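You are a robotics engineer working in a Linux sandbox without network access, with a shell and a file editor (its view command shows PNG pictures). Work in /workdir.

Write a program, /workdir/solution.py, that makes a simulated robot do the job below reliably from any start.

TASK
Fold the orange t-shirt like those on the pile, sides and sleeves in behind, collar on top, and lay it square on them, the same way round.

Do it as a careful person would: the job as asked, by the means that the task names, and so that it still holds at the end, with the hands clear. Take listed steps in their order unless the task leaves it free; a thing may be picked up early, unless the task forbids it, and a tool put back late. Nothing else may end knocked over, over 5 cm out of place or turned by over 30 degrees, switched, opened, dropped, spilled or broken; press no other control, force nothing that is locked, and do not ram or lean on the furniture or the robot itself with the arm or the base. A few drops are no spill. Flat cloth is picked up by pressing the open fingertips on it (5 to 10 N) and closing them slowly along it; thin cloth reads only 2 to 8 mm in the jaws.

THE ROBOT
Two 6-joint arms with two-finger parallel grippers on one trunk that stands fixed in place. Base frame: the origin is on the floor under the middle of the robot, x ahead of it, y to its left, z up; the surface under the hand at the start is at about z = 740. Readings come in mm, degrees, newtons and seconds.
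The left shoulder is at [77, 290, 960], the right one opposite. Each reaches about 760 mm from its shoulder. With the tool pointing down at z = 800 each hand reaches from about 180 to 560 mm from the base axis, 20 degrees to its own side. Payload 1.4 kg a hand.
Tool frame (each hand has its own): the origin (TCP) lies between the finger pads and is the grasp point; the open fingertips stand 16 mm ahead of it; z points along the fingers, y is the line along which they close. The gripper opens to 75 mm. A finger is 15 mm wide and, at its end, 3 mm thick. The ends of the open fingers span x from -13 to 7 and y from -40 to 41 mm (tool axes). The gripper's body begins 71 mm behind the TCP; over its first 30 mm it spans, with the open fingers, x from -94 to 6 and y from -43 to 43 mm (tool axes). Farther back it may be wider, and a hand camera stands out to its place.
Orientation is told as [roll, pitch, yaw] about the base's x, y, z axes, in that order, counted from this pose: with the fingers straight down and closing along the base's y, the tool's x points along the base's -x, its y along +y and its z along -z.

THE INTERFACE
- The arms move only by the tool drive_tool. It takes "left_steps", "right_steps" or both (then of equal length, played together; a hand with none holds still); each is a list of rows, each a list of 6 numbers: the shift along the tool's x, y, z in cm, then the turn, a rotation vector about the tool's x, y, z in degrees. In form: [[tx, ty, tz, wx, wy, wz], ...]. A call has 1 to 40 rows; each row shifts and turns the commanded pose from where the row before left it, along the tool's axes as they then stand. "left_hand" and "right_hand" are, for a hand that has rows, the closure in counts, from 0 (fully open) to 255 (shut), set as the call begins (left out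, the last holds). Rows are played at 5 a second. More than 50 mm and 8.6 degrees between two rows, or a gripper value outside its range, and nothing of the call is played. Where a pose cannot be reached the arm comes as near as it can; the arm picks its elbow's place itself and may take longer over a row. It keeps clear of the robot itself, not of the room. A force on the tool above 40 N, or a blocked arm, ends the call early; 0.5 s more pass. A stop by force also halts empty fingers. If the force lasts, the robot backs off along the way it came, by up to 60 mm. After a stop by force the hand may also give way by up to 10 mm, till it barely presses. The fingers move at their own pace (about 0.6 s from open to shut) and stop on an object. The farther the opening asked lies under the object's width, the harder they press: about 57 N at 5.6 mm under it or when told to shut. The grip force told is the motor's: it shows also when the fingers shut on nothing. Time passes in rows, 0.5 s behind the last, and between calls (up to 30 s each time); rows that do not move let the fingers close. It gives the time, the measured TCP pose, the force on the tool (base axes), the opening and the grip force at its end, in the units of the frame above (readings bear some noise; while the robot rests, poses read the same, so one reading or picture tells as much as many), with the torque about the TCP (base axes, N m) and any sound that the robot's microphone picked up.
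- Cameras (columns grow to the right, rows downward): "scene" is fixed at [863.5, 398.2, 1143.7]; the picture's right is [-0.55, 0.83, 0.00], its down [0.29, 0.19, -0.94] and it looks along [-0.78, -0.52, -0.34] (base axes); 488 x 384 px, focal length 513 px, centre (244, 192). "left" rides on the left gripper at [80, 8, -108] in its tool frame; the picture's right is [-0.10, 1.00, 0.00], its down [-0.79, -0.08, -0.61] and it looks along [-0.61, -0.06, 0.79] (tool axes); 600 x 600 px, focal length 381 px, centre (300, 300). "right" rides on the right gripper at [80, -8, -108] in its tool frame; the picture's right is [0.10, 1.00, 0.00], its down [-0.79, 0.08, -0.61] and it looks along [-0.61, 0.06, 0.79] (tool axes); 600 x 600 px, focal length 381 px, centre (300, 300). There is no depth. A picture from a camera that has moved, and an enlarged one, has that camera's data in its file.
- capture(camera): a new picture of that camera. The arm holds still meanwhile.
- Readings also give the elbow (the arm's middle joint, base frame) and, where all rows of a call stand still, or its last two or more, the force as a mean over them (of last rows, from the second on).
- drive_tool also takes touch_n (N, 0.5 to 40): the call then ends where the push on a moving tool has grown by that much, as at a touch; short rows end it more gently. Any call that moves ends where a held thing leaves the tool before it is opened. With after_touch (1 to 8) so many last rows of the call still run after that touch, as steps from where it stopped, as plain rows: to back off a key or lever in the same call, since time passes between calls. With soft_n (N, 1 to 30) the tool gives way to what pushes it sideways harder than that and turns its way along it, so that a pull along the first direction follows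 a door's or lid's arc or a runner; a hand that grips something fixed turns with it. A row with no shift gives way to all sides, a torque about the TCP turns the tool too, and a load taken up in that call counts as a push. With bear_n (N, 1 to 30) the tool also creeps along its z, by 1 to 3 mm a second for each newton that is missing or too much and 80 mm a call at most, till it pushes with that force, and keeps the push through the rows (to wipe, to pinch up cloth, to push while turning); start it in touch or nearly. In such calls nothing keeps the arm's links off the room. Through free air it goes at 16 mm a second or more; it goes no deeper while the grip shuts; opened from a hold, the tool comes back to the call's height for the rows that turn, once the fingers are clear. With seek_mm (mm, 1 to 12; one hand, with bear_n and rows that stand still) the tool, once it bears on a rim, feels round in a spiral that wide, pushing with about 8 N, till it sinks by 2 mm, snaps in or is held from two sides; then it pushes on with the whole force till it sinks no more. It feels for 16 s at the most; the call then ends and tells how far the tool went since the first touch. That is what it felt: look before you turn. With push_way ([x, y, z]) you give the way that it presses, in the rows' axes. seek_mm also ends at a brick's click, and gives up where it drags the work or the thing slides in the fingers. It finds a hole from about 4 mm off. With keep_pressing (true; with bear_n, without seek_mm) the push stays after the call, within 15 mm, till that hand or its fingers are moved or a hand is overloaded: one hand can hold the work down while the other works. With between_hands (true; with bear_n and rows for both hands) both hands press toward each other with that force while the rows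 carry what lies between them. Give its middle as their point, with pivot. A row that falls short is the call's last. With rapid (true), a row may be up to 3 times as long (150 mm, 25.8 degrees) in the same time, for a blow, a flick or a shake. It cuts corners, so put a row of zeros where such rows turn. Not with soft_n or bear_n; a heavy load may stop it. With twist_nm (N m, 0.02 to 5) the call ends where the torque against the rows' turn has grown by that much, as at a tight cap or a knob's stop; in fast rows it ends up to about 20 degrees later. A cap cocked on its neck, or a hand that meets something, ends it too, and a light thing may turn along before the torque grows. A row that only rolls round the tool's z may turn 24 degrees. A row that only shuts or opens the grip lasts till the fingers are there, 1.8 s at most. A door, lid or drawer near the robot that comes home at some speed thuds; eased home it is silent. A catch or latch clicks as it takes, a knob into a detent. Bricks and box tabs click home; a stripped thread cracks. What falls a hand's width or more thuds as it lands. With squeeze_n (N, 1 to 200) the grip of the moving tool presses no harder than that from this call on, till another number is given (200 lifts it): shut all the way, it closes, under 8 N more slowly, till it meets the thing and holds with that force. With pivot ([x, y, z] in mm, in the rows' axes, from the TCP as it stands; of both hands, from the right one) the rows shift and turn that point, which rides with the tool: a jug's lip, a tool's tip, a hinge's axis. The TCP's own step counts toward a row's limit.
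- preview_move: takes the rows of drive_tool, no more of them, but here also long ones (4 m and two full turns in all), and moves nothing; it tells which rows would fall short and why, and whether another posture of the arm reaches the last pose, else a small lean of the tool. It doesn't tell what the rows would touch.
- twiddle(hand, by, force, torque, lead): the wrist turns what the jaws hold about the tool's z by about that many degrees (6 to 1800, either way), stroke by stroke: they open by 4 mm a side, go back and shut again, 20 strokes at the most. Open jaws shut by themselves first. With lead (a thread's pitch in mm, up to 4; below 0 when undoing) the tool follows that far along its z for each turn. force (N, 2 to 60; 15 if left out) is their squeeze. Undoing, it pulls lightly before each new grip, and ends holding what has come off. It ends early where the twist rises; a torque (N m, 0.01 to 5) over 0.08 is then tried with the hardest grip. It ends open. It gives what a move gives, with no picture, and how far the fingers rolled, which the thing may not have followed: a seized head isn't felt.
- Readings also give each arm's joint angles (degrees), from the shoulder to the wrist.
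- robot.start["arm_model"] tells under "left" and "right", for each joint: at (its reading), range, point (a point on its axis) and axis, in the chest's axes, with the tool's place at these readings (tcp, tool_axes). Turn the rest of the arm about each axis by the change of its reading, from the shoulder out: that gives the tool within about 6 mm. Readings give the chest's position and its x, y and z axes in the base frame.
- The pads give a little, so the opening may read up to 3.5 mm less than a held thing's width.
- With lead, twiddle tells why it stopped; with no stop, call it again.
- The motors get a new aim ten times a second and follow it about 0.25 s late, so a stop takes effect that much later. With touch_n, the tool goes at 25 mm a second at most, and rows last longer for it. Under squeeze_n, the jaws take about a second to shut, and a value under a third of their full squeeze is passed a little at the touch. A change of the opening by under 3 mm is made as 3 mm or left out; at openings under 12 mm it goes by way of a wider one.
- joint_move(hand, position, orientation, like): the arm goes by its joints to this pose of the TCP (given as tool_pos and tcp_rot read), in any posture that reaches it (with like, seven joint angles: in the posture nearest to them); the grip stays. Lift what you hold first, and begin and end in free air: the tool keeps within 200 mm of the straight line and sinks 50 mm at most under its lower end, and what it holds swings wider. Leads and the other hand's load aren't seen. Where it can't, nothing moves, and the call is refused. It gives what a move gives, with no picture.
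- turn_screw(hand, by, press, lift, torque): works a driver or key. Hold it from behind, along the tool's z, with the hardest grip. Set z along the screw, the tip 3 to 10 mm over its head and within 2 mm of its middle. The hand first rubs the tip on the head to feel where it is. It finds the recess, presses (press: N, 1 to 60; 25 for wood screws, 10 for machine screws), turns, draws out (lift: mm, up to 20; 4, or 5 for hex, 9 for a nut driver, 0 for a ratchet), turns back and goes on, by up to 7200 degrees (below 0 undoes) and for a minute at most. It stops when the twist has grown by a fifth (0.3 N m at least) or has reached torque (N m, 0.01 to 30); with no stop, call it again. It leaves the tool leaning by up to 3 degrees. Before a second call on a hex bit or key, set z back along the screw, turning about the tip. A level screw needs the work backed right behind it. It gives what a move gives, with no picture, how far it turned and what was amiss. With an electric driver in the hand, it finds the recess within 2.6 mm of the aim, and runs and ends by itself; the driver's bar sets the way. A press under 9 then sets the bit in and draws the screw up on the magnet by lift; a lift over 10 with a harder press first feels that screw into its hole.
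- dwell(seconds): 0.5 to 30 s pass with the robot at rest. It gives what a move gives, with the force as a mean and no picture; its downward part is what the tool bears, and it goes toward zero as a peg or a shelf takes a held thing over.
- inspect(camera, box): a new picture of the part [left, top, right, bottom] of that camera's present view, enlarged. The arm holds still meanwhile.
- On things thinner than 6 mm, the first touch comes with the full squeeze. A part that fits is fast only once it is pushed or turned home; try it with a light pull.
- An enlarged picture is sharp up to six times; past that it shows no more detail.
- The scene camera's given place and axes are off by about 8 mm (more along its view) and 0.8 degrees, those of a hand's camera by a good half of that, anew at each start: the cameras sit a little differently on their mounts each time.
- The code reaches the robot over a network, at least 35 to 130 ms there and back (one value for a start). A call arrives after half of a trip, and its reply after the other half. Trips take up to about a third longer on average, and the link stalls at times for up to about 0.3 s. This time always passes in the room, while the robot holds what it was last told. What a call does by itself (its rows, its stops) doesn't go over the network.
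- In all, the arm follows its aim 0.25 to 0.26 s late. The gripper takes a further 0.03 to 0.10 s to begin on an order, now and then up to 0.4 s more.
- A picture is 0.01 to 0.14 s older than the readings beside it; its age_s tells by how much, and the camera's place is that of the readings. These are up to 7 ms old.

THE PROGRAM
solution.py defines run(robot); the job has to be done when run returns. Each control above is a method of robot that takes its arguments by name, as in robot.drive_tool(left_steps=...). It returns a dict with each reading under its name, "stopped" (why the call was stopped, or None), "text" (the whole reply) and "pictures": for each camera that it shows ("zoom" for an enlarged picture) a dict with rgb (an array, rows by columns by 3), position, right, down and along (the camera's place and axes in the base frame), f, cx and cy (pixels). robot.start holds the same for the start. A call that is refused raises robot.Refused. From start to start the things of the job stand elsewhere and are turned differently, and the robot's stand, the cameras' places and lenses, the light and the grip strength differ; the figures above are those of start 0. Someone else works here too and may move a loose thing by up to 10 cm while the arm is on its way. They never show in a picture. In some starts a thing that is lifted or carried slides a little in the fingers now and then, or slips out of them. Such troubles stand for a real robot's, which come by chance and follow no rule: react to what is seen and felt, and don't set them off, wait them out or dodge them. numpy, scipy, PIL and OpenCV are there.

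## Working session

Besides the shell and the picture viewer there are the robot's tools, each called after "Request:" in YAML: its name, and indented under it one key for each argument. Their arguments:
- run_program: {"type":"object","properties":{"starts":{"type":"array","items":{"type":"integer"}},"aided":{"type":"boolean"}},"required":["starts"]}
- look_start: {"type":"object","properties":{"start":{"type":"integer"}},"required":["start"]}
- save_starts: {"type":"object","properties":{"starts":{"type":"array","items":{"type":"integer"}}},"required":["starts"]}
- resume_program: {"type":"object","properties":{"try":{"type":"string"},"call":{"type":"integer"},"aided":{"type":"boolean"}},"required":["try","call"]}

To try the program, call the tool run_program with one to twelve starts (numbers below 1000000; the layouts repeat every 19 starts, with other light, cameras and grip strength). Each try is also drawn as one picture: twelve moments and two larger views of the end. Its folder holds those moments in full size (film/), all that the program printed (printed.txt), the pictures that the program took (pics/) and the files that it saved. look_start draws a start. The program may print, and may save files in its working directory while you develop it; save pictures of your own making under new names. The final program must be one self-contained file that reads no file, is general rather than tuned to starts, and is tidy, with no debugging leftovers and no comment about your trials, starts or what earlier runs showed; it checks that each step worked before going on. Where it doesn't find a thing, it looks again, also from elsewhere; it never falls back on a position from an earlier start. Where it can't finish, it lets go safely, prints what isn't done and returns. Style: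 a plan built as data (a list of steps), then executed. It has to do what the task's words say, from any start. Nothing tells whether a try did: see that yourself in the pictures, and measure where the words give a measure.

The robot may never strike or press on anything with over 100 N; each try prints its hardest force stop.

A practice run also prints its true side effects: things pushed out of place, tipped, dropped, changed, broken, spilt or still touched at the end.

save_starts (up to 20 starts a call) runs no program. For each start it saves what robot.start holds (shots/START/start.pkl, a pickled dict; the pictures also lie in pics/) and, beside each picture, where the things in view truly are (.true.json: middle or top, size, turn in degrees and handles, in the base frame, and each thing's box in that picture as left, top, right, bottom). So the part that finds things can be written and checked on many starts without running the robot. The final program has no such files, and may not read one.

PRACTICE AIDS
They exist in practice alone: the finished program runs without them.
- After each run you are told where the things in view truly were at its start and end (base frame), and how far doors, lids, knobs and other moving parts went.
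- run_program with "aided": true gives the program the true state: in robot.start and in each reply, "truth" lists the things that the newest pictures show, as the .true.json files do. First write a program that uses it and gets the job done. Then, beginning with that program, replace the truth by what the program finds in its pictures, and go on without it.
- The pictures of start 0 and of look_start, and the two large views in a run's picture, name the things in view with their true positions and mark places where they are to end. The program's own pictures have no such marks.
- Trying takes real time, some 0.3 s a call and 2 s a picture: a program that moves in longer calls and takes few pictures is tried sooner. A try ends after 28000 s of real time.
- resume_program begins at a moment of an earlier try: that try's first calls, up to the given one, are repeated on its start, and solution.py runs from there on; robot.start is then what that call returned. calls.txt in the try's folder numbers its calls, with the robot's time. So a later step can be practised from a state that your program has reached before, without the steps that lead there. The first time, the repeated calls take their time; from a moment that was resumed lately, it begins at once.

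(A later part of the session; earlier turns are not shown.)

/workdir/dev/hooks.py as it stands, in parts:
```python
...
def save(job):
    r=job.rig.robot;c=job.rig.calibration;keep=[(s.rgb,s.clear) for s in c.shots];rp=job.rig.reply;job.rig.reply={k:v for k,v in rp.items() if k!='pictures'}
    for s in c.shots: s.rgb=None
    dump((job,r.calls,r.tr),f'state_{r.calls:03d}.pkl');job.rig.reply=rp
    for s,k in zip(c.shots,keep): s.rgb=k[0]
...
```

View /workdir/runs/049_start1176/film.png

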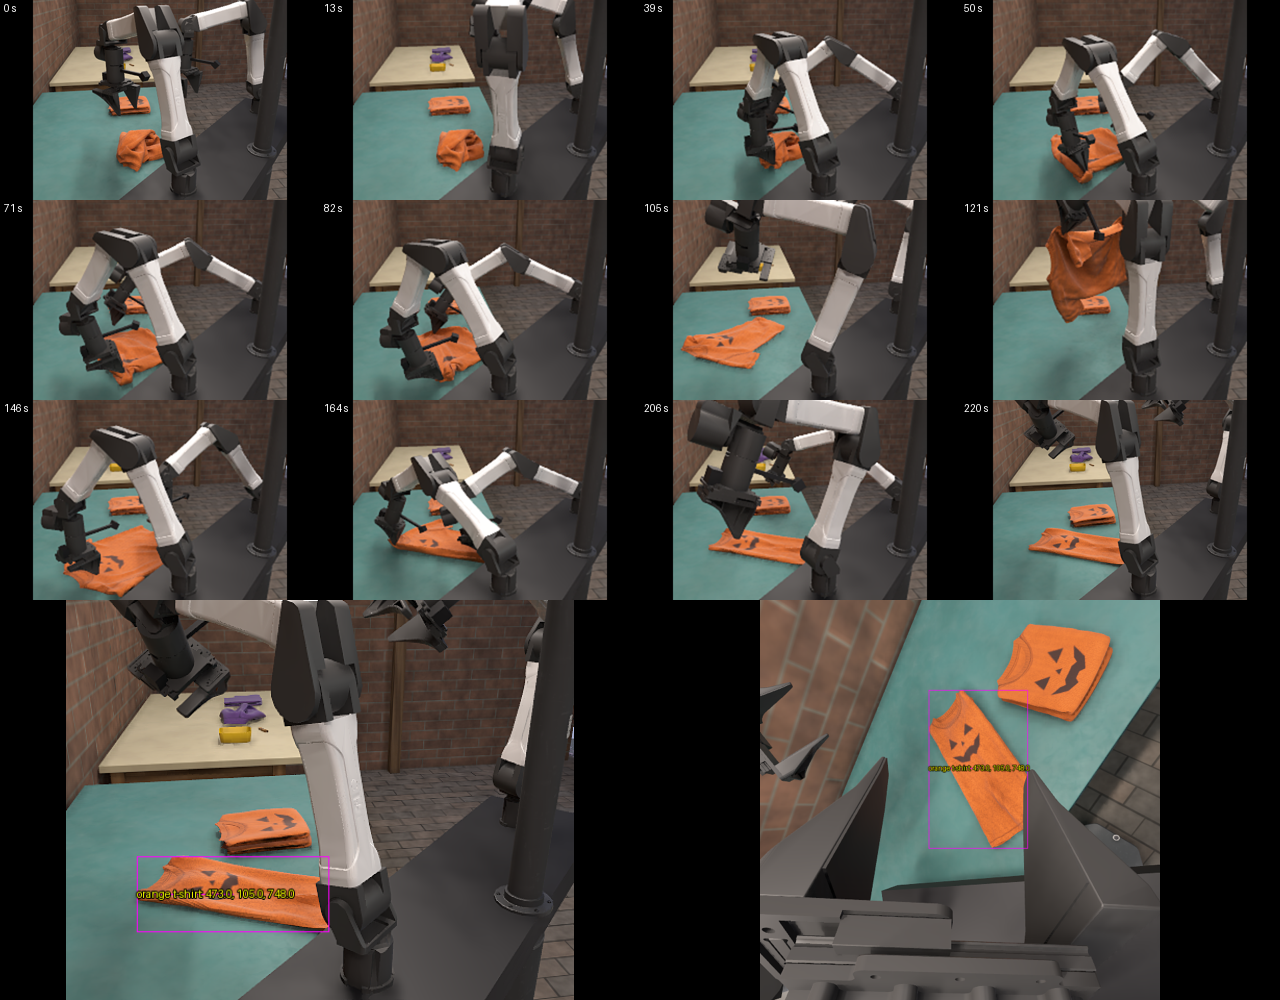

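View /workdir/runs/049_start1177/film.png

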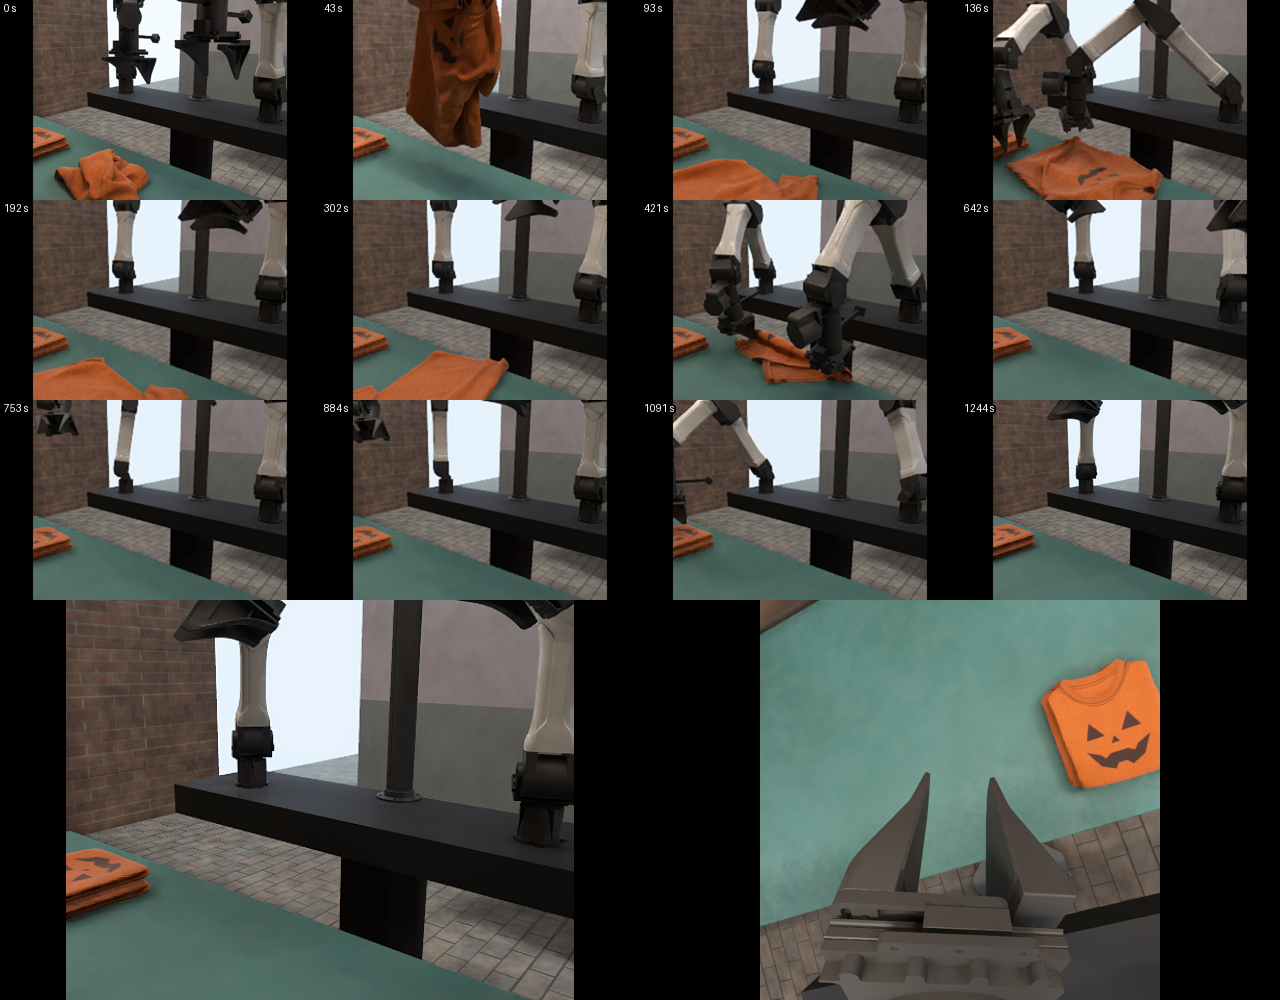

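```bash
cd /workdir; cat src/job.py
```

```text
# ---------------------------------------------------------------- the folds, as ways for the hands

HELD_EDGE, HANGING_HEIGHT = 406.0, 465.0
FOLD_ENDS = np.array([43.0, 400.0])
WORK_HEADINGS = np.r_[16, 24, 32:99:6]
HEM, COLLAR = 0, 2        # the shirt's edges, besides its left side 1 and its right side -1


def moved(places, shift=0.0, stretch=0.0):
    apart = unit(places["left"] - places["right"]) if stretch else 0.0
    return {hand: place + shift + SIDE[hand] * apart * stretch / 2 for hand, place in places.items()}


def side_fold_way(places, inward, z, sizes=(1.0, 1.0)):
    """Lifts the fold line till the side hangs free, and brings it back so that the side goes under."""
    sizes, stations = dict(zip(places, sizes)), [station(places, z, 3)]
    for shift, height, stretch, care in ((40, 100, 28, 0.3), (150, 188, 42, 0.1), (145, 170, 44, 0.1), (70, 92, 46, 0.3), (-4, 13, 46, 2)):
        spots = reachable(moved({hand: places[hand] + inward * shift * sizes[hand] for hand in HANDS}, 0, stretch), z + max(height, 32))
        far = {hand: distance(hand, spots[hand]) > reach_at(z) + 6 for hand in HANDS}
        stations.append(station(spots, {hand: z + max(height * sizes[hand], 32 * far[hand]) for hand in HANDS}, care))
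    return stations


def carried_fold_way(places, inward, new_places, new_inward, z):
    """The same fold, but the whole shirt is lifted by its line and laid out anew in another place."""
    sag = norm(new_places["left"] - new_places["right"]) - norm(places["left"] - places["right"])
    stops = [(moved(places, 0, sag - 10), inward, 90, 365)] + [
        (new_places, new_inward, shift, height) for shift, height in ((365, 365), (358, 322), (280, 228))]
    hanging = [station(reachable(moved(spots, towards * shift, 46), z + height), z + height, 0.05)
               for spots, towards, shift, height in stops]
    return side_fold_way(places, inward, z)[:2] + hanging + side_fold_way(new_places, new_inward, z)[3:]


def spreading_way(frame, width, z):
    """Sets the lower end of the hanging shirt down and draws it out, so that the held edge ends at the frame's hem."""
    line = frame.angle + (90 if frame.up[0] > 0 else -90)
    return [station(reachable(abreast(frame.place([down, 0]), line, width), z + height), z + height, care) for down, height, care in
            ((-50, HANGING_HEIGHT, 0.1), (-45, 415, 0.1), (200, 205, 0.1), (340, 78, 0.3), (HELD_EDGE, 22, 1))]


def half_fold_way(places, z):
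    """Lifts the strip by its middle till both halves hang; the growing tilt of the fingers keeps the sleeves in."""
    return [station(moved(places, 0, stretch), z + height, care, tilt)
            for height, stretch, care, tilt in ((0, 0, 24, 44), (110, 6, 2, 58), (265, 10, 2, 74))]


def laying_way(width, pile):
    """Sets the hanging collar down at the pile's collar and lays the rest toward its other end."""
    slant = 0.02 * np.sign(pile.middle[1])        # the hand that reaches across draws the cloth its way
    return [station(abreast(pile.frame.place([down, pile.box[1].mean() + slant * down]), pile.frame.angle + 90, width),
                    pile.top + height, care, tilt) for down, height, care, tilt in
            ((11, 268, 1, 76), (11, 246, 1, 76), (7, 220, 1, 76), (92, 140, 1, 70), (167, 64, 1, 52), (204, 26, 2.5, 44))]


def laying_margin(pile, shifts=0.0):
    """How far within the reach of both hands the pile stands, or would stand after those shifts."""
    margins = []
    for hand in HANDS:
        first, last = (pile.frame.place([down, 50 * SIDE[hand]]) + shifts for down in (10, 207))
        margins += [790 - distance(hand, first), 700 - distance(hand, last), trunk_distance(at_height(last, 860.0)) - 80]
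    return np.min(margins, 0)


def work_area(table, pile):
    """The middle of what both hands reach, a little to the side where the table is and the pile is not."""
    spots = np.array([[450.0, 130.0], [450.0, -130.0]])
    return spots[(10 * np.minimum(table.inside(spots), 100) + pile.gap(spots)).argmax()]


def handy_place(pile, table, taken=(), room=45.0, excess=0.0):
    """The pile, shifted as little as it takes for both hands to reach it (but for an excess) and to leave room at the places taken."""
    shifts = grid(np.arange(-600, 601, 5), np.arange(-600, 601, 5))
    margin = laying_margin(pile, shifts) + excess
    lacks = [35 - margin, 0.1 * (70 - margin)] + [room - pile.gap(place - shifts) for place in taken]
    lacks += [lack for corner in pile.corners(0)[:4, :2] for lack in (
        -2 * table.inside(corner + shifts), 0.1 * (45 - table.inside(corner + shifts)),
        np.minimum(*(distance(hand, corner + shifts) for hand in HANDS)) - 735 - excess)]
    return pile.shifted(shifts[(20 * np.maximum(lacks, 0).sum(0) + norm(shifts)).argmin()])


def place_aside(pile, table):
    """The pile, shifted if it stands where the shirt is to be spread."""
    middle = work_area(table, pile)
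    return pile if pile.gap(middle) > 85 else handy_place(pile, table, [middle], 280, 70)


def reach_at(z):
    return np.interp(z, [762, 770, 790, 810, 850, 900, 1000, 1100, 1250], [662, 690, 700, 728, 760, 776, 776, 762, 705])


def reachable(places, z):
    """The places, moved (together, if that will do) till the hands reach them at that height, clear of the trunk."""
    shifts = grid(np.arange(-240, 241, 6), np.arange(-240, 241, 6))

    def least_shift(spots):
        lacks = [lack for hand, spot in spots.items() for lack in (
            distance(hand, spot + shifts) - reach_at(z), 180 - distance(hand, spot + shifts),
            50 - trunk_distance(at_height(spot + shifts, 860.0)))]
        return shifts[(8 * np.maximum(lacks, 0).sum(0) + norm(shifts)).argmin()]

    return {hand: place + least_shift({hand: place}) for hand, place in moved(places, least_shift(places)).items()}


def best_frames(angles, margins_of):
    """For each heading the cost and the frame in which a list of margins (mm) is met best; the cheapest first."""
    middles, found = grid(np.arange(260, 600, 10), np.arange(-350, 450, 10)), []
    for angle in angles:
        margins = margins_of(lambda *own: middles + Frame((0, 0), angle, MIDDLE).place(own), angle)
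        cost = sum(np.exp(np.minimum(-margin / 14, 30)) for margin in margins)
        found.append((cost.min(), Frame(middles[cost.argmin()], angle, MIDDLE)))
    return sorted(found, key=lambda one: one[0])


def fold_hands(angle):
    """The hands that take a fold line's collar end and hem end, for a shirt with that heading."""
    return HANDS if way(angle)[1] > 0 else HANDS[::-1]


def first_side(angle):
    return 1 if way(angle)[1] > 0 else -1


def fold_places(frame, line, hands):
    """Where those hands take the ends of a fold line, and the direction from it to the shirt's middle."""
    return dict(zip(hands, frame.place(line))), -np.sign(line[0][1]) * frame.left


def find_work_place(table, pile):
    """The frame in which the shirt is best folded: on the table, off the pile and with all folds in reach."""
    pile = place_aside(pile, table)
    later = pile if laying_margin(pile) > 0 else handy_place(pile, table)

    def gap(places):
        return np.minimum(pile.gap(places), later.gap(places))

    def margins_of(at, angle):
        (upper, lower), first = fold_hands(angle), first_side(angle)
        yield from (pinch_margin(upper, at(45, -76 * first), angle), pinch_margin(lower, at(400, -76 * first), angle),
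                    pinch_margin(upper, at(20, 76 * first), angle), at(425, 76 * first)[:, 0] - 212,
                    table.inside(at(400, -76 * first)) - 25, 3 * (table.inside(at(100, 85 * first)) - 14),
                    pile.gap(at(212, 0)) - 190, gap(at(212, 0)) - 130, gap(at(424, 0)) - 20, 150 - np.abs(at(212, 0)[:, 1]),
                    50 - abs(angle), 60 - abs(wrap(angle - pile.frame.angle)))
        for side, hand in zip((1, -1), HANDS):
            yield from (pinch_margin(hand, at(220, 55 * side), angle + 90), table.inside(at(424, 90 * side)) + 22,
                        table.inside(at(20, 90 * side)) + 12, table.inside(at(424, BODY_SIDE * side)) + 70,
                        pile.gap(at(424, 130 * side)), gap(at(424, 90 * side)) - 25, gap(at(15, 90 * side)) - 25,
                        pile.gap(at(280, 130 * side)), pile.gap(at(150, 200 * side)))

    checked = []
    for cost, frame in best_frames(np.r_[WORK_HEADINGS, -WORK_HEADINGS], margins_of):
        side, z = -first_side(frame.angle), pile.bottom
        ways = (side_fold_way(*fold_places(frame, [[45, 76 * side], [400, 76 * side]], fold_hands(frame.angle)), z),
                half_fold_way({hand: frame.place([220, 55 * SIDE[hand]]) for hand in HANDS}, z))
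        try:
            checked.append((cost + sum(Carry(stations, pile.floor).cost for stations in ways) / 3, frame))
        except Trouble:
            continue
        if len(checked) == 4:
            break
    if not checked:
        raise Trouble("there is no place where both hands could fold the shirt")
    return min(checked, key=lambda one: one[0])[1]


def spreading_places(table, pile, width, toward, slant):
    """Frames in which to lay the shirt out, toward the robot or away, with its loose end slanting to a side (or 0)."""
    def margins_of(at, angle):
        for hand in HANDS:
            side = SIDE[hand] if toward else -SIDE[hand]
            first, last = at(-45, side * width / 2), at(HELD_EDGE, side * width / 2)
            yield from (reach_at(pile.bottom + 430) + 10 - distance(hand, first), distance(hand, first) - 170, first[:, 0] - 180,
                        reach_at(pile.bottom + 22) - distance(hand, last), distance(hand, last) - 200, last[:, 0] - 225,
                        pile.gap(last) - 35, pile.gap(at(212, 205 * side)), pile.gap(at(60, 205 * side)),
                        pile.gap(at(212 + 90 * side, 0)) - 100, table.inside(last) + 10, table.inside(at(20, 90 * side)),
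                        pinch_margin(hand, at(30, 130 * side)), 355 * way(angle)[1] * slant - 100 * abs(slant))

    return [frame for _, frame in best_frames(np.arange(-30, 31, 5) + (0 if toward else 180), margins_of)[:5]]


def drawing_place(table, pile, hand, middle):
    """The frame near that middle along which one hand can lay the shirt out, so that each end is then in reach of a hand."""
    def margins_of(at, angle):
        yield from (reach_at(pile.bottom + 470) - distance(hand, at(-18, 0)), distance(hand, at(-18, 0)) - 200,
                    reach_at(pile.bottom + 30) - distance(hand, at(452, 0)), 60 - norm(at(212, 0) - middle) / 2)
        yield from (pinch_margin(taker, at(down, 0)) for taker, down in zip(fold_hands(angle), (0, 440)))
        for down in (0, 150, 300, 450):
            yield from (pile.gap(at(down, 0)) - 80, table.inside(at(down, 0)) - 50)

    return best_frames(np.r_[40:141:10, 220:321:10], margins_of)[0][1]


# ---------------------------------------------------------------- the job

class Unseen(Trouble):
    """The shirt is in none of the shots."""


class Job:
    def __init__(self, robot):
        self.rig = Rig(robot)
        self.table = self.pile = self.pile_as_found = self.work_place = self.shirt = self.strip = self.top_print = None
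        self.folded, self.trailing, self.edges_held = [], None, []
        self.on_pile = self.laid = self.parked = False
        self.first_folds = self.lays = self.slides = self.slides_back = 0
        self.lay_shift = np.zeros(2)

    @property
    def z(self):
        return self.rig.table_z

    # ---- looking

    def survey(self):
        """Looks the table over, calibrates the hands on it and finds the pile and the shirt."""
        rig, shots = self.rig, []
        if not rig.calibration.shots:
            shots += [rig.shot_of(hand, rig.robot.start["pictures"][hand]) for hand in HANDS]
        rig.travel(dict.fromkeys(HANDS, OVERLOOK), FULL_OPENING)
        shots += [rig.shoot(hand) for hand in HANDS]
        for ahead, aside in ((430, 280), (200, 600), (750, 200)):
            for side in (1, -1):
                shots += look_at(rig, around((ahead, aside * side), 380))
            rig.calibration.refine()
            table, view = Table(shots, self.z), TopView(shots, TABLE_CHART, self.z + 35)
            patches = [Cloth(view, mask) for mask in patches_of(view, table)[:3]]
            for patch in sorted(patches, key=lambda cloth: -cloth.print_score):
                try:
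                    self.pile, self.table = Pile(rig, patch.middle, table), table
                except Trouble:
                    continue
                self.work_place = find_work_place(self.table, self.pile)
                return
        raise Trouble("the pile is not to be seen")

    def find_shirt(self):
        """Looks for the shirt on the table; where it is not there, it lies on the pile and is taken off again."""
        if not self.on_pile:
            with contextlib.suppress(Unseen):
                return self.look(self.work_place.place(MIDDLE), 300)
        self.on_pile = False
        self.fetch(self.pile.frame.place(grid([120, 185], [-45, 0, 45])), self.pile.top + 12)

    def shirt_in(self, shots, chart):
        view = TopView(shots, chart, self.z + 6 + 4 * len(self.folded), self.pile.corners(9))
        masks = [mask for mask in patches_of(view, self.table) if cv2.erode(mask.astype(np.uint8), disc(26 / chart.step)).any()]
        if not masks:
            raise Unseen("the shirt is not to be seen")
        return Cloth(view, masks[0], self.folded)

    def look(self, centre, radius):
        """Finds the shirt about that place, with more shots for as long as a part of its rim is out of sight."""
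        shots, wanted, self.shirt = [], around(centre, radius), None
        for elsewhere in ((430, 300), (430, -300), (650, 0), None):
            shots += look_at(self.rig, wanted)
            self.pile.follow(shots[-2:])
            try:
                rough = self.shirt_in(shots, TABLE_CHART)
            except Unseen:
                if elsewhere is None:
                    raise
                wanted = around(elsewhere, 380)
                continue
            self.shirt = self.shirt_in(shots, chart_around(rough.middle, 400))
            unseen = self.shirt.unseen_rim()
            unseen = unseen[(self.table.inside(unseen) > 12) & (self.pile.gap(unseen) > 45)]
            if len(unseen) < 3:
                return
            wanted = np.vstack([around(spot, 70)[::5] for spot in unseen[::len(unseen) // 6 + 1]])

    # ---- spreading the shirt out

    def in_the_open(self, places, margin):
        return (self.table.inside(places) > margin) & (self.pile.gap(places) > margin + 21)

    def line_is_flat(self, side):
        """Whether the shirt has its full length that far from its middle, as far as the table shows it."""
        collar, hem = self.shirt.ends(side)
        hem_shows = self.in_the_open(self.shirt.frame.place([np.nan_to_num(hem), side]), 6)
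        return bool(abs(collar - np.interp(abs(side), *OUTLINE[:5].T[::-1])) < 20
< truncated lines 280-324 >
...e else lines @ line) > width))
        if leading is not None:
            lead = np.minimum(points @ leading, limit)
            merit = lead[:, None] + lead + (0.8 if line is None else 1.3) * np.abs(lines @ across(leading))
            fits &= merit > merit.max(initial=-np.inf) - 120
        for _ in range(6):
            if fits.any():
                pair = points[list(np.unravel_index(np.where(fits, merit + 0.05 * lines[..., 1], -np.inf).argmax(), fits.shape))]
                fits &= ~np.outer(*(norm(points - place) < 25 for place in pair))
                yield dict(zip(HANDS, pair))

    def holds(self):
        """Edges of the shirt with places for the hands, the best first: its sides and its hem take turns."""
        frame, first = self.shirt.frame, first_side(self.work_place.angle)
        if frame:
            easier, used = 1 if frame.left[1] > 0 else -1, self.edges_held[-2:] or self.folded[:1]
            for edge in sorted((first * easier, -first * easier, HEM), key=lambda one: (one in used[-1:], one in used)):
                pairs = (self.corner_pairs(edge * frame.left, 220, first * frame.up, edge * frame.left @ frame.origin + 128)
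                         if edge != HEM else self.corner_pairs(-frame.up))
                yield from ((edge, places) for places in pairs)
        if self.band_is_flat():
            rim = self.free_rim()
            shoulders = rim[norm(rim[:, None] - frame.place(SHOULDERS)).argmin(0)]
            yield COLLAR, dict(zip(HANDS, shoulders if frame.left[1] > -0.35 else shoulders[::-1]))
        if self.trailing is not None:
            for leading in (self.trailing, across(self.trailing), -across(self.trailing)):
                yield from ((None, places) for places in self.corner_pairs(leading, width=240))
        yield from ((None, places) for places in self.corner_pairs())

    def pull_taut(self, stop):
        """Moves the hands apart till the cloth pulls on them, and gives the width at which it just hangs straight."""
        rig = self.rig
        widths = np.arange(stop[4], 640, 35)
        carry = Carry([np.r_[stop[:4], width, stop[5:]] for width in widths], self.pile.floor, 90, HANDS, rig.held(HANDS))
        for index, width in enumerate(widths):
            if index:
                carry.go_to(rig, index)
            pull = (rig.force("right") - rig.force("left"))[:2] @ way(stop[3]) / 2
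            if pull > 2.6:
                break
        return width - min(45, 9 * max(pull - 1.5, 0))

    def spread(self):
        """Takes the shirt up by two corners, lets it hang and lays it out with its print on top."""
        rig, shirt, z = self.rig, self.shirt, self.z
        above = np.array([430.0, self.work_place.place(MIDDLE)[1] / 2])
        for edge, places in self.holds():
            hanging = abreast(above, 90, norm(places["left"] - places["right"]) - 20)
            try:
                carry = Carry([station(places, z, 1), station(places, z + 150, 0.1), station(hanging, z + HANGING_HEIGHT, 0.5)],
                              self.heap_floor, 90)
                break
            except Trouble:
                continue
        else:
            return self.fetch(self.free_rim(), z)
        self.edges_held.append(edge)
        self.folded, self.trailing = [], None
        top_faces_away = (carry.stations[0, :2] - shirt.middle) @ across(way(carry.stations[0, 3])) > 0
        carry.pick_up(rig, 38)
        carry.go_to(rig, -1)
        width = self.pull_taut(carry.stations[-1])
        frames = spreading_places(self.table, self.pile, width, top_faces_away == shirt.front_up,
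                                  first_side(self.work_place.angle) * {HEM: 1, COLLAR: -1}.get(edge, 0))
        hanging = station(abreast(above, 90, width), z + HANGING_HEIGHT)
        carry = first_carry(([hanging] + spreading_way(frame, width, z) for frame in frames), self.pile.floor, 90, HANDS, rig.held(HANDS))
        carry.lay_down(rig, 30)
        first, last = carry.stations[[1, -1], :2]
        self.trailing = unit(first - last)
        self.look(last + 200 * self.trailing, 320)

    # ---- folding

    def sides_are_folded(self, count):
        def is_right(side):
            if side not in self.folded:
                return self.side_is_spread(side, max(138 - 3 * self.first_folds, 115))
            return all(abs(self.shirt.edge(side, down) - STRIP_SIDE) < 22 for down in range(60, 390, 40))

        return len(self.folded) == count and self.band_is_flat() and is_right(1) and is_right(-1)

    def fold_first_side(self):
        """Folds a side, with its sleeve, in behind while it takes the shirt to the work place."""
        side, half = first_side(self.work_place.angle), self.pile.size[1] / 2
        if abs(wrap(self.shirt.frame.angle - self.work_place.angle)) > 105:
            return self.spread()
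        self.first_folds += 1
        self.tuck_under(side, [half - 20 + side * np.clip(self.shirt.print_offset[1], -6, 6), half - 17], self.work_place)

    def fold_second_side(self):
        side, width = -self.folded[0], self.pile.size[1]
        self.tuck_under(side, [width - less - np.mean([self.shirt.edge(-side, down) for down in downs])
                               for less, downs in ((26, (70, 110, 150)), (26, (290, 330, 370)))])

    def tuck_under(self, side, outs, new_frame=None):
        """Folds a side under, along a line that lies that far out at the collar and at the hem."""
        hands, outs = fold_hands(self.work_place.angle), side * np.array(outs)
        ends = np.array([self.shirt.ends(out)[end] for end, out in enumerate(outs)]) + [22, -24]

        def way_from(insets):
            here = fold_places(self.shirt.frame, np.c_[ends + insets, outs], hands)
            if new_frame is None:
                return side_fold_way(*here, self.z, (1.06, 0.76))
            return carried_fold_way(*here, *fold_places(new_frame, np.c_[FOLD_ENDS + insets, outs], hands), self.z)

        try:
            if not np.all(np.abs(ends - FOLD_ENDS) < 45):
                raise Trouble("the fold line is not laid out")
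            carry = first_carry(map(way_from, ((0, 0), (18, 0), (0, -18), (36, 0), (0, -36))), self.pile.floor)
        except Trouble:
            return self.spread()
        carry.pick_up(self.rig, 44)
        self.trailing, self.edges_held = None, [side] if new_frame else []
        carry.lay_down(self.rig, 20)
        self.folded = [side] if new_frame else [-side, side]
        self.look((new_frame or self.shirt.frame).place(MIDDLE), 290)

    def half_fold_carry(self):
        shirt, pile = self.shirt, self.pile
        down = shirt.ends(0)[0] - OUTLINE[0, 0] + pile.size[0] + 2

        def way_from(inset):
            places = {hand: shirt.frame.place([down, SIDE[hand] * (shirt.edge(SIDE[hand], down) - inset)]) for hand in HANDS}
            lift = half_fold_way(places, self.z)
            return lift + laying_way(lift[-1][4], pile.shifted(self.lay_shift @ pile.frame.axes))

        return first_carry(map(way_from, (36, 30, 24, 19)), pile.floor, easy=32)

    def fold_and_lay(self):
        """Lifts the strip by its middle, so that the lower half goes behind, and lays it on the pile."""
        rig = self.rig
        self.follow_pile()
        try:
            carry = self.half_fold_carry()
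        except Trouble:
            return self.slide_pile_nearer() if laying_margin(self.pile) < 25 else self.spread()
        carry.pick_up(rig, 68, ALL_LAYERS)
        if min(map(rig.width, HANDS)) < ALL_LAYERS:
            raise Trouble("the hands have not got all layers of the shirt")
        self.folded, self.strip, self.shirt = [], self.shirt, None
        carry.go_to(rig, 2, 140)
        carry.go_to(rig, 4, 140)
        carry.trim(rig)
        carry.lay_down(rig, sweep=-32 * self.pile.frame.up)
        self.on_pile, self.first_folds, self.lays = True, 0, self.lays + 1
        self.inspect()

    def faults(self):
        """How far the chest of the shirt on the pile is off its place, and its faults, each as a share of what may pass."""
        pile = self.pile
        shots = [shot for side in (-55, 55) for shot in look_at(self.rig, around(pile.middle + side * pile.frame.left, 135))]
        height, self.top_print = locate_print(shots, pile.middle, pile.top + 30)
        if self.top_print is None:
            return np.zeros(2), {"print": np.inf}
        frame = self.strip.frame.carried(self.strip.print_frame, self.top_print)
        view = TopView(shots, chart_around(pile.middle, 260), pile.top + 18)
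        rim = rim_of(patches_of(view, self.table)[0], view.chart)[0]
        collar, chest = pile.frame.own(frame.place([OUTLINE[0], PRINT_MIDDLE])) - [OUTLINE[0], PRINT_MIDDLE - [3, 0]]
        match = max(sight.score for sight in sightings(shots, pile.middle, height))
        return chest, {"height": abs(height - pile.top - 27) / 15.5,
                       "heading": abs(wrap(frame.angle - pile.frame.angle)) / 7.5,
                       "collar": abs(collar[1]) / 20,
                       "place": np.abs(chest / [15, 18]).max(),
                       "overhang": pile.gap(rim - 2 * pile.frame.up).max() / 19,
                       "width": (np.ptp(rim @ pile.frame.left) - pile.size[1]) / 29,
                       "smoothness": (PRINT_SMOOTH / match) ** 3}

    def inspect(self, allowance=0.0):
        """Judges the shirt on the pile, more mildly the more work it has taken, and corrects the aim for another time."""
        offset, faults = self.faults()
        worst = max(faults, key=faults.get)
        self.laid = faults[worst] < 0.93 + 0.1 * self.lays + min(0.04 * self.slides, 0.25) + allowance
        self.lay_shift -= np.clip(offset / 2, -7, 7) * (faults[worst] < 2)
        if not self.laid:
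            print(f"The shirt is to be folded again: its {worst} is not right.")

    # ---- a pile that is in the way or out of reach

    def follow_pile(self, shift=(0.0, 0.0)):
        """Finds the pile again by the print on its top, after about that shift."""
        pile = self.pile
        for share, radius in ((1, 190), (0.4, 190), (0, 260)):
            likely = pile.shifted(share * np.array(shift))
            height, top_print = locate_print(look_at(self.rig, around(likely.middle, radius)),
                                             likely.frame.place(PRINT_MIDDLE), pile.top + 35 * self.on_pile)
            if top_print:
                break
        else:
            raise Trouble("the pile is not to be seen")
        if self.on_pile:
            pile.frame, self.top_print = pile.frame.carried(self.top_print or top_print, top_print), top_print
        else:
            pile.frame, pile.top = top_print, height

    def slide_pile(self, goal, angle):
        """Gives the pile a push toward a goal and heading; where no hand gets behind it, it is drawn along by its top."""
        self.pile_as_found = self.pile_as_found or self.pile.shifted(0.0)
        self.slides += 1
        shift = (0.0, 0.0)
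        try:
            shift = push(self.rig, self.pile, goal, angle)
        except OutOfReach:
            if self.on_pile:
                raise
            shift = drag(self.rig, self.pile, goal)
        finally:
            self.follow_pile(shift)

    def parking_place(self):
        return place_aside(self.pile_as_found or self.pile, self.table)

    def has_free_table(self):
        return self.shirt is not None and norm(self.pile.middle - self.parking_place().middle) < 12 + 3 * self.slides

    def slide_pile_aside(self):
        self.parked = True
        self.slide_pile(self.parking_place().middle, self.parking_place().frame.angle)

    def pile_is_in_reach(self):
        return self.sides_are_folded(2) and not self.parked and laying_margin(self.pile) > (15 if self.pile_as_found else 0)

    def slide_pile_nearer(self):
        self.slide_pile(handy_place(self.pile, self.table, self.shirt.rim[::8]).middle, self.shirt.frame.angle)
        self.parked = False

    def pile_offset(self):
        return norm(self.pile.middle - self.pile_as_found.middle) if self.pile_as_found else 0.0

    def pile_is_in_place(self):
        return self.pile_offset() < min(16 + 2 * self.slides_back, 36)

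    def slide_pile_back(self):
        """Gives the pile a push homeward; the shirt on it is judged again at the end, and where the push gains nothing."""
        before = self.pile_offset()
        self.slides_back += 1
        self.slide_pile(self.pile_as_found.middle, self.pile_as_found.frame.angle)
        if self.laid and (self.pile_is_in_place() or self.pile_offset() > before - 3):
            self.inspect(0.4)

    # ---- after trouble

    def fetch(self, points, z):
        """Takes the shirt by one of these points with one hand, where both cannot get at it."""
        merits = {hand: np.minimum(pinch_margin(hand, points), 40) * 5 + norm(points - points.mean(0)) for hand in HANDS}
        hand = max(HANDS, key=lambda one: merits[one].max())
        place = points[merits[hand].argmax()]
        Carry([station({hand: place}, z + height) for height in (0, 60)], self.pile.floor, 0, (hand,)).pick_up(self.rig, 40)
        self.draw_out(hand)

    def draw_out(self, hand):
        """Lays what one hand holds out in a line across the work place."""
        rig, frame = self.rig, drawing_place(self.table, self.pile, hand, self.work_place.place(MIDDLE))
        place = pose_of(hand, rig.joints(hand))[0]
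        stops = [(place[:2], place[2] - self.z + 10), (place[:2], 380)] + [
            (frame.place([down, 0]), height) for down, height in ((-18, 500), (-18, 440), (212, 220), (452, 30))]
        self.folded, self.trailing, self.edges_held = [], None, []
        Carry([station(reachable({hand: spot}, self.z + height), self.z + height) for spot, height in stops],
              self.pile.floor, 0, (hand,), rig.held((hand,))).lay_down(rig, 36)
        self.look(frame.place(MIDDLE), 340)

    def let_go(self, hands=HANDS):
        rig = self.rig
        rig.set_fingers(hands, 36)
        rig.follow({hand: shifted_if_possible(hand, rig.joints(hand)[None], 50 * UP) for hand in hands})

    def recover(self):
        """Puts down whatever the hands still hold, and looks again."""
        rig = self.rig
        holding = [hand for hand in HANDS[::-1] if holds_cloth(rig, hand) and rig.tip(hand)[2] > self.z + 40][:1]
        self.let_go([hand for hand in HANDS if hand not in holding])
        if holding:
            rig.travel({OTHER[holding[0]]: PARKED})
            self.draw_out(holding[0])
        elif self.work_place and not self.on_pile:
            self.look(self.work_place.place(MIDDLE), 340)

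    def attempt(self, action):
        """Does a step; whatever goes wrong in it, the hands are to get free again."""
        for next_action in (action, Job.recover, Job.recover, Job.let_go):
            try:
                return next_action(self)
            except Exception as trouble:
                print("Trouble:", trouble)
                self.shirt = None
```

```bash
cd /workdir; cat src/plan.py; cat dev/t66.py; cat dev/mk.sh; free -g; nproc; ls runs/049_start1177/pics | head -400 | tr '\n' ' ' | sed 's/[0-9]*_[a-z]*.json//g' | cut -c1-2500
```

```text
# ---------------------------------------------------------------- the plan

Step = collections.namedtuple("Step", "aim action is_done tries")

PLAN = [
    Step("find the pile", Job.survey, lambda job: job.work_place is not None, 3),
    Step("find the shirt", Job.find_shirt, lambda job: job.shirt is not None, 12),
    Step("slide the pile aside, if it is in the way", Job.slide_pile_aside, Job.has_free_table, 40),
    Step("spread the shirt out, print up", Job.spread, Job.is_spread, 36),
    Step("fold one side and its sleeve in behind", Job.fold_first_side, lambda job: job.sides_are_folded(1), 14),
    Step("fold the other side and its sleeve in behind", Job.fold_second_side, lambda job: job.sides_are_folded(2), 11),
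    Step("slide the pile nearer, if both hands cannot reach it", Job.slide_pile_nearer, Job.pile_is_in_reach, 40),
    Step("fold the shirt in half and lay it square on the pile", Job.fold_and_lay, lambda job: job.laid, 8),
    Step("leave the pile where it stood", Job.slide_pile_back, lambda job: job.laid and job.pile_is_in_place(), 16),
]
TIDYING = [Step("leave the pile where it stood", Job.slide_pile_back, Job.pile_is_in_place, 7)]


def execute(plan, job):
    """Always goes on from the last step whose result is there to be seen; gives the steps that are left undone."""
    tries = collections.Counter()
    while True:
        left = list(itertools.takewhile(lambda step: not step.is_done(job), plan[::-1]))[::-1]
        if not left or any(tries[step] >= step.tries for step in left):
            return left
        tries[left[0]] += 1
        print("Step:", left[0].aim)
        job.attempt(left[0].action)


def run(robot):
    job = Job(robot)
    left = execute(PLAN, job)[:-1] + execute(TIDYING, job)
    print("Not done: " + "; ".join(step.aim for step in left) if left else "The shirt lies folded on the pile.")
from fake import *
import sys
np.set_printoptions(precision=2)
for run,call,room in (('047_start1163',155,45),('047_start1163',155,20),('046_start1144',115,60)):
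    job=undump(f'/workdir/runs/{run}/state_{call}.pkl')[0];job.lay_shift=np.zeros(2)
    p=job.pile=handy_place(job.pile,job.table,job.shirt.rim[::8],room);c=job.half_fold_carry();print(run,room,c.cost)
    t=c.tracks['right']
    for i,s in zip(c.marks,c.stations):
        ax=turn([0,0,90-s[3]])@pose_of('right',t[i])[1];print('  ',t[i].round().astype(int),'z',ax[:,2],'y',ax[:,1])
cd /workdir; cat src/kin.py src/cal.py src/rig.py src/look.py src/shirt.py src/carry.py src/job.py src/plan.py dev/harness.py dev/hooks.py - > solution.py
               total        used        free      shared  buff/cache   available
Mem:               3           0           3           0           0           3
Swap:              0           0           0
2
 000_left.png  000_right.png  000_scene.png  003_left.png  004_right.png  006_left.png  007_right.png  010_left.png  011_right.png  013_left.png  014_right.png  017_left.png  018_right.png  036_left.png  037_right.png  056_left.png  057_right.png  080_left.png  081_right.png  102_left.png  103_right.png  118_left.png  119_right.png  137_left.png  138_right.png  154_left.png  155_right.png  157_left.png  158_right.png  170_left.png  171_right.png  182_left.png  183_right.png  185_left.png  186_right.png  200_left.png  201_right.png  203_left.png  204_right.png  216_left.png  217_right.png  220_left.png  221_right.png  235_left.png  236_right.png  238_left.png  239_right.png  241_left.png  242_right.png  244_left.png  245_right.png  249_left.png  250_right.png  252_left.png  253_right.png  256_left.png  257_right.png  259_left.png  260_right.png  264_left.png  265_right.png  267_left.png  268_right.png  270_left.png  271_right.png  273_left.png  274_right.png  278_left.png  279_right.png  282_left.png  283_right.png  285_left.png  286_right.png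  288_left.png  289_right.png  309_left.png  310_right.png  312_left.png  313_right.png  315_left.png  316_right.png  318_left.png  319_right.png  323_left.png  324_right.png  326_left.png  327_right.png  330_left.png  331_right.png  333_left.png  334_right.png  338_left.png  339_right.png  341_left.png  342_right.png  344_left.png  345_right.png  347_left.png  348_right.png  368_left.png  369_right.png  371_left.png  372_right.png  374_left.png  375_right.png  378_left.png  379_right.png  383_left.png  384_right.png  386_left.png  387_right.png  389_left.png  390_right.png  392_left.png  393_right.png  397_left.png  398_right.png  400_left.png  401_right.png  403_left.png  404_right.png  407_left.png  408_right.png  427_left.png  428_right.png  431_left.png  432_right.png  434_left.png  435_right.png  437_left.png  438_right.png  442_left.png  443_right.png  445_left.png  446_right.png  448_left.png  449_right.png  451_left.png  452_right.png  456_left.png  457_right.png  460_left.png  461_right.png  463_left.png  464_right.png  466_left.png  467_right.png  486_left.png  487_right.png  490_left.png  491_right.png  493_left.png  494_right.png  496_left.png  497_right.png  501_left.png  502_right.png  504_left.png  505_right.png  507_left.png  508_right.png  510_left.png  511_right.png  515_left.png  516_right.png  518_left.png  519_right.png  522_left.png  523_right.png  525_left.png  526_right.png  545_left.png  546_r
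```

```bash
cd /workdir; python3 - <<'E'
from PIL import Image, ImageDraw
import glob
d='runs/049_start1177/pics/'
names=['185_left','200_left','203_left','204_right','216_left','217_right','220_left','221_right','235_left','236_right','238_left','239_right']
W=Image.new('RGB',(1600,1200))
for i,n in enumerate(names):
    im=Image.open(d+n+'.png').convert('RGB').resize((400,400));ImageDraw.Draw(im).text((4,4),n,fill='yellow');W.paste(im,(i%4*400,i//4*400))
W.save('pics/a.png')
E
sed -n 150,200p runs/049_start1177/calls.txt | tr '\n' ';'
```

```text
150 329.1 s capture;151 329.4 s capture;152 339.1 s drive_tool;153 340.1 s drive_tool;154 341.6 s drive_tool;155 343.8 s drive_tool;156 344.8 s drive_tool;157 347.5 s drive_tool;158 352.0 s drive_tool;159 355.6 s drive_tool;160 356.6 s drive_tool;161 357.8 s drive_tool;162 361.4 s drive_tool;163 361.5 s capture;164 361.7 s capture;165 363.2 s drive_tool;166 363.2 s capture;167 363.5 s capture;168 372.4 s drive_tool;169 373.4 s drive_tool;170 374.8 s drive_tool;171 376.8 s drive_tool;172 377.9 s drive_tool;173 386.6 s drive_tool;174 387.8 s drive_tool;175 388.8 s drive_tool;176 389.8 s drive_tool;177 393.9 s drive_tool;178 393.9 s capture;179 394.2 s capture;180 398.0 s drive_tool;181 398.1 s capture;182 398.4 s capture;183 404.0 s drive_tool;184 405.2 s drive_tool;185 407.0 s drive_tool;186 408.0 s drive_tool;187 409.1 s drive_tool;188 412.6 s drive_tool;189 413.8 s drive_tool;190 414.6 s drive_tool;191 420.9 s drive_tool;192 421.9 s drive_tool;193 422.9 s drive_tool;194 426.5 s drive_tool;195 426.6 s capture;196 426.9 s capture;197 429.2 s drive_tool;198 429.3 s capture;199 429.6 s capture;200 432.4 s drive_tool;
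```

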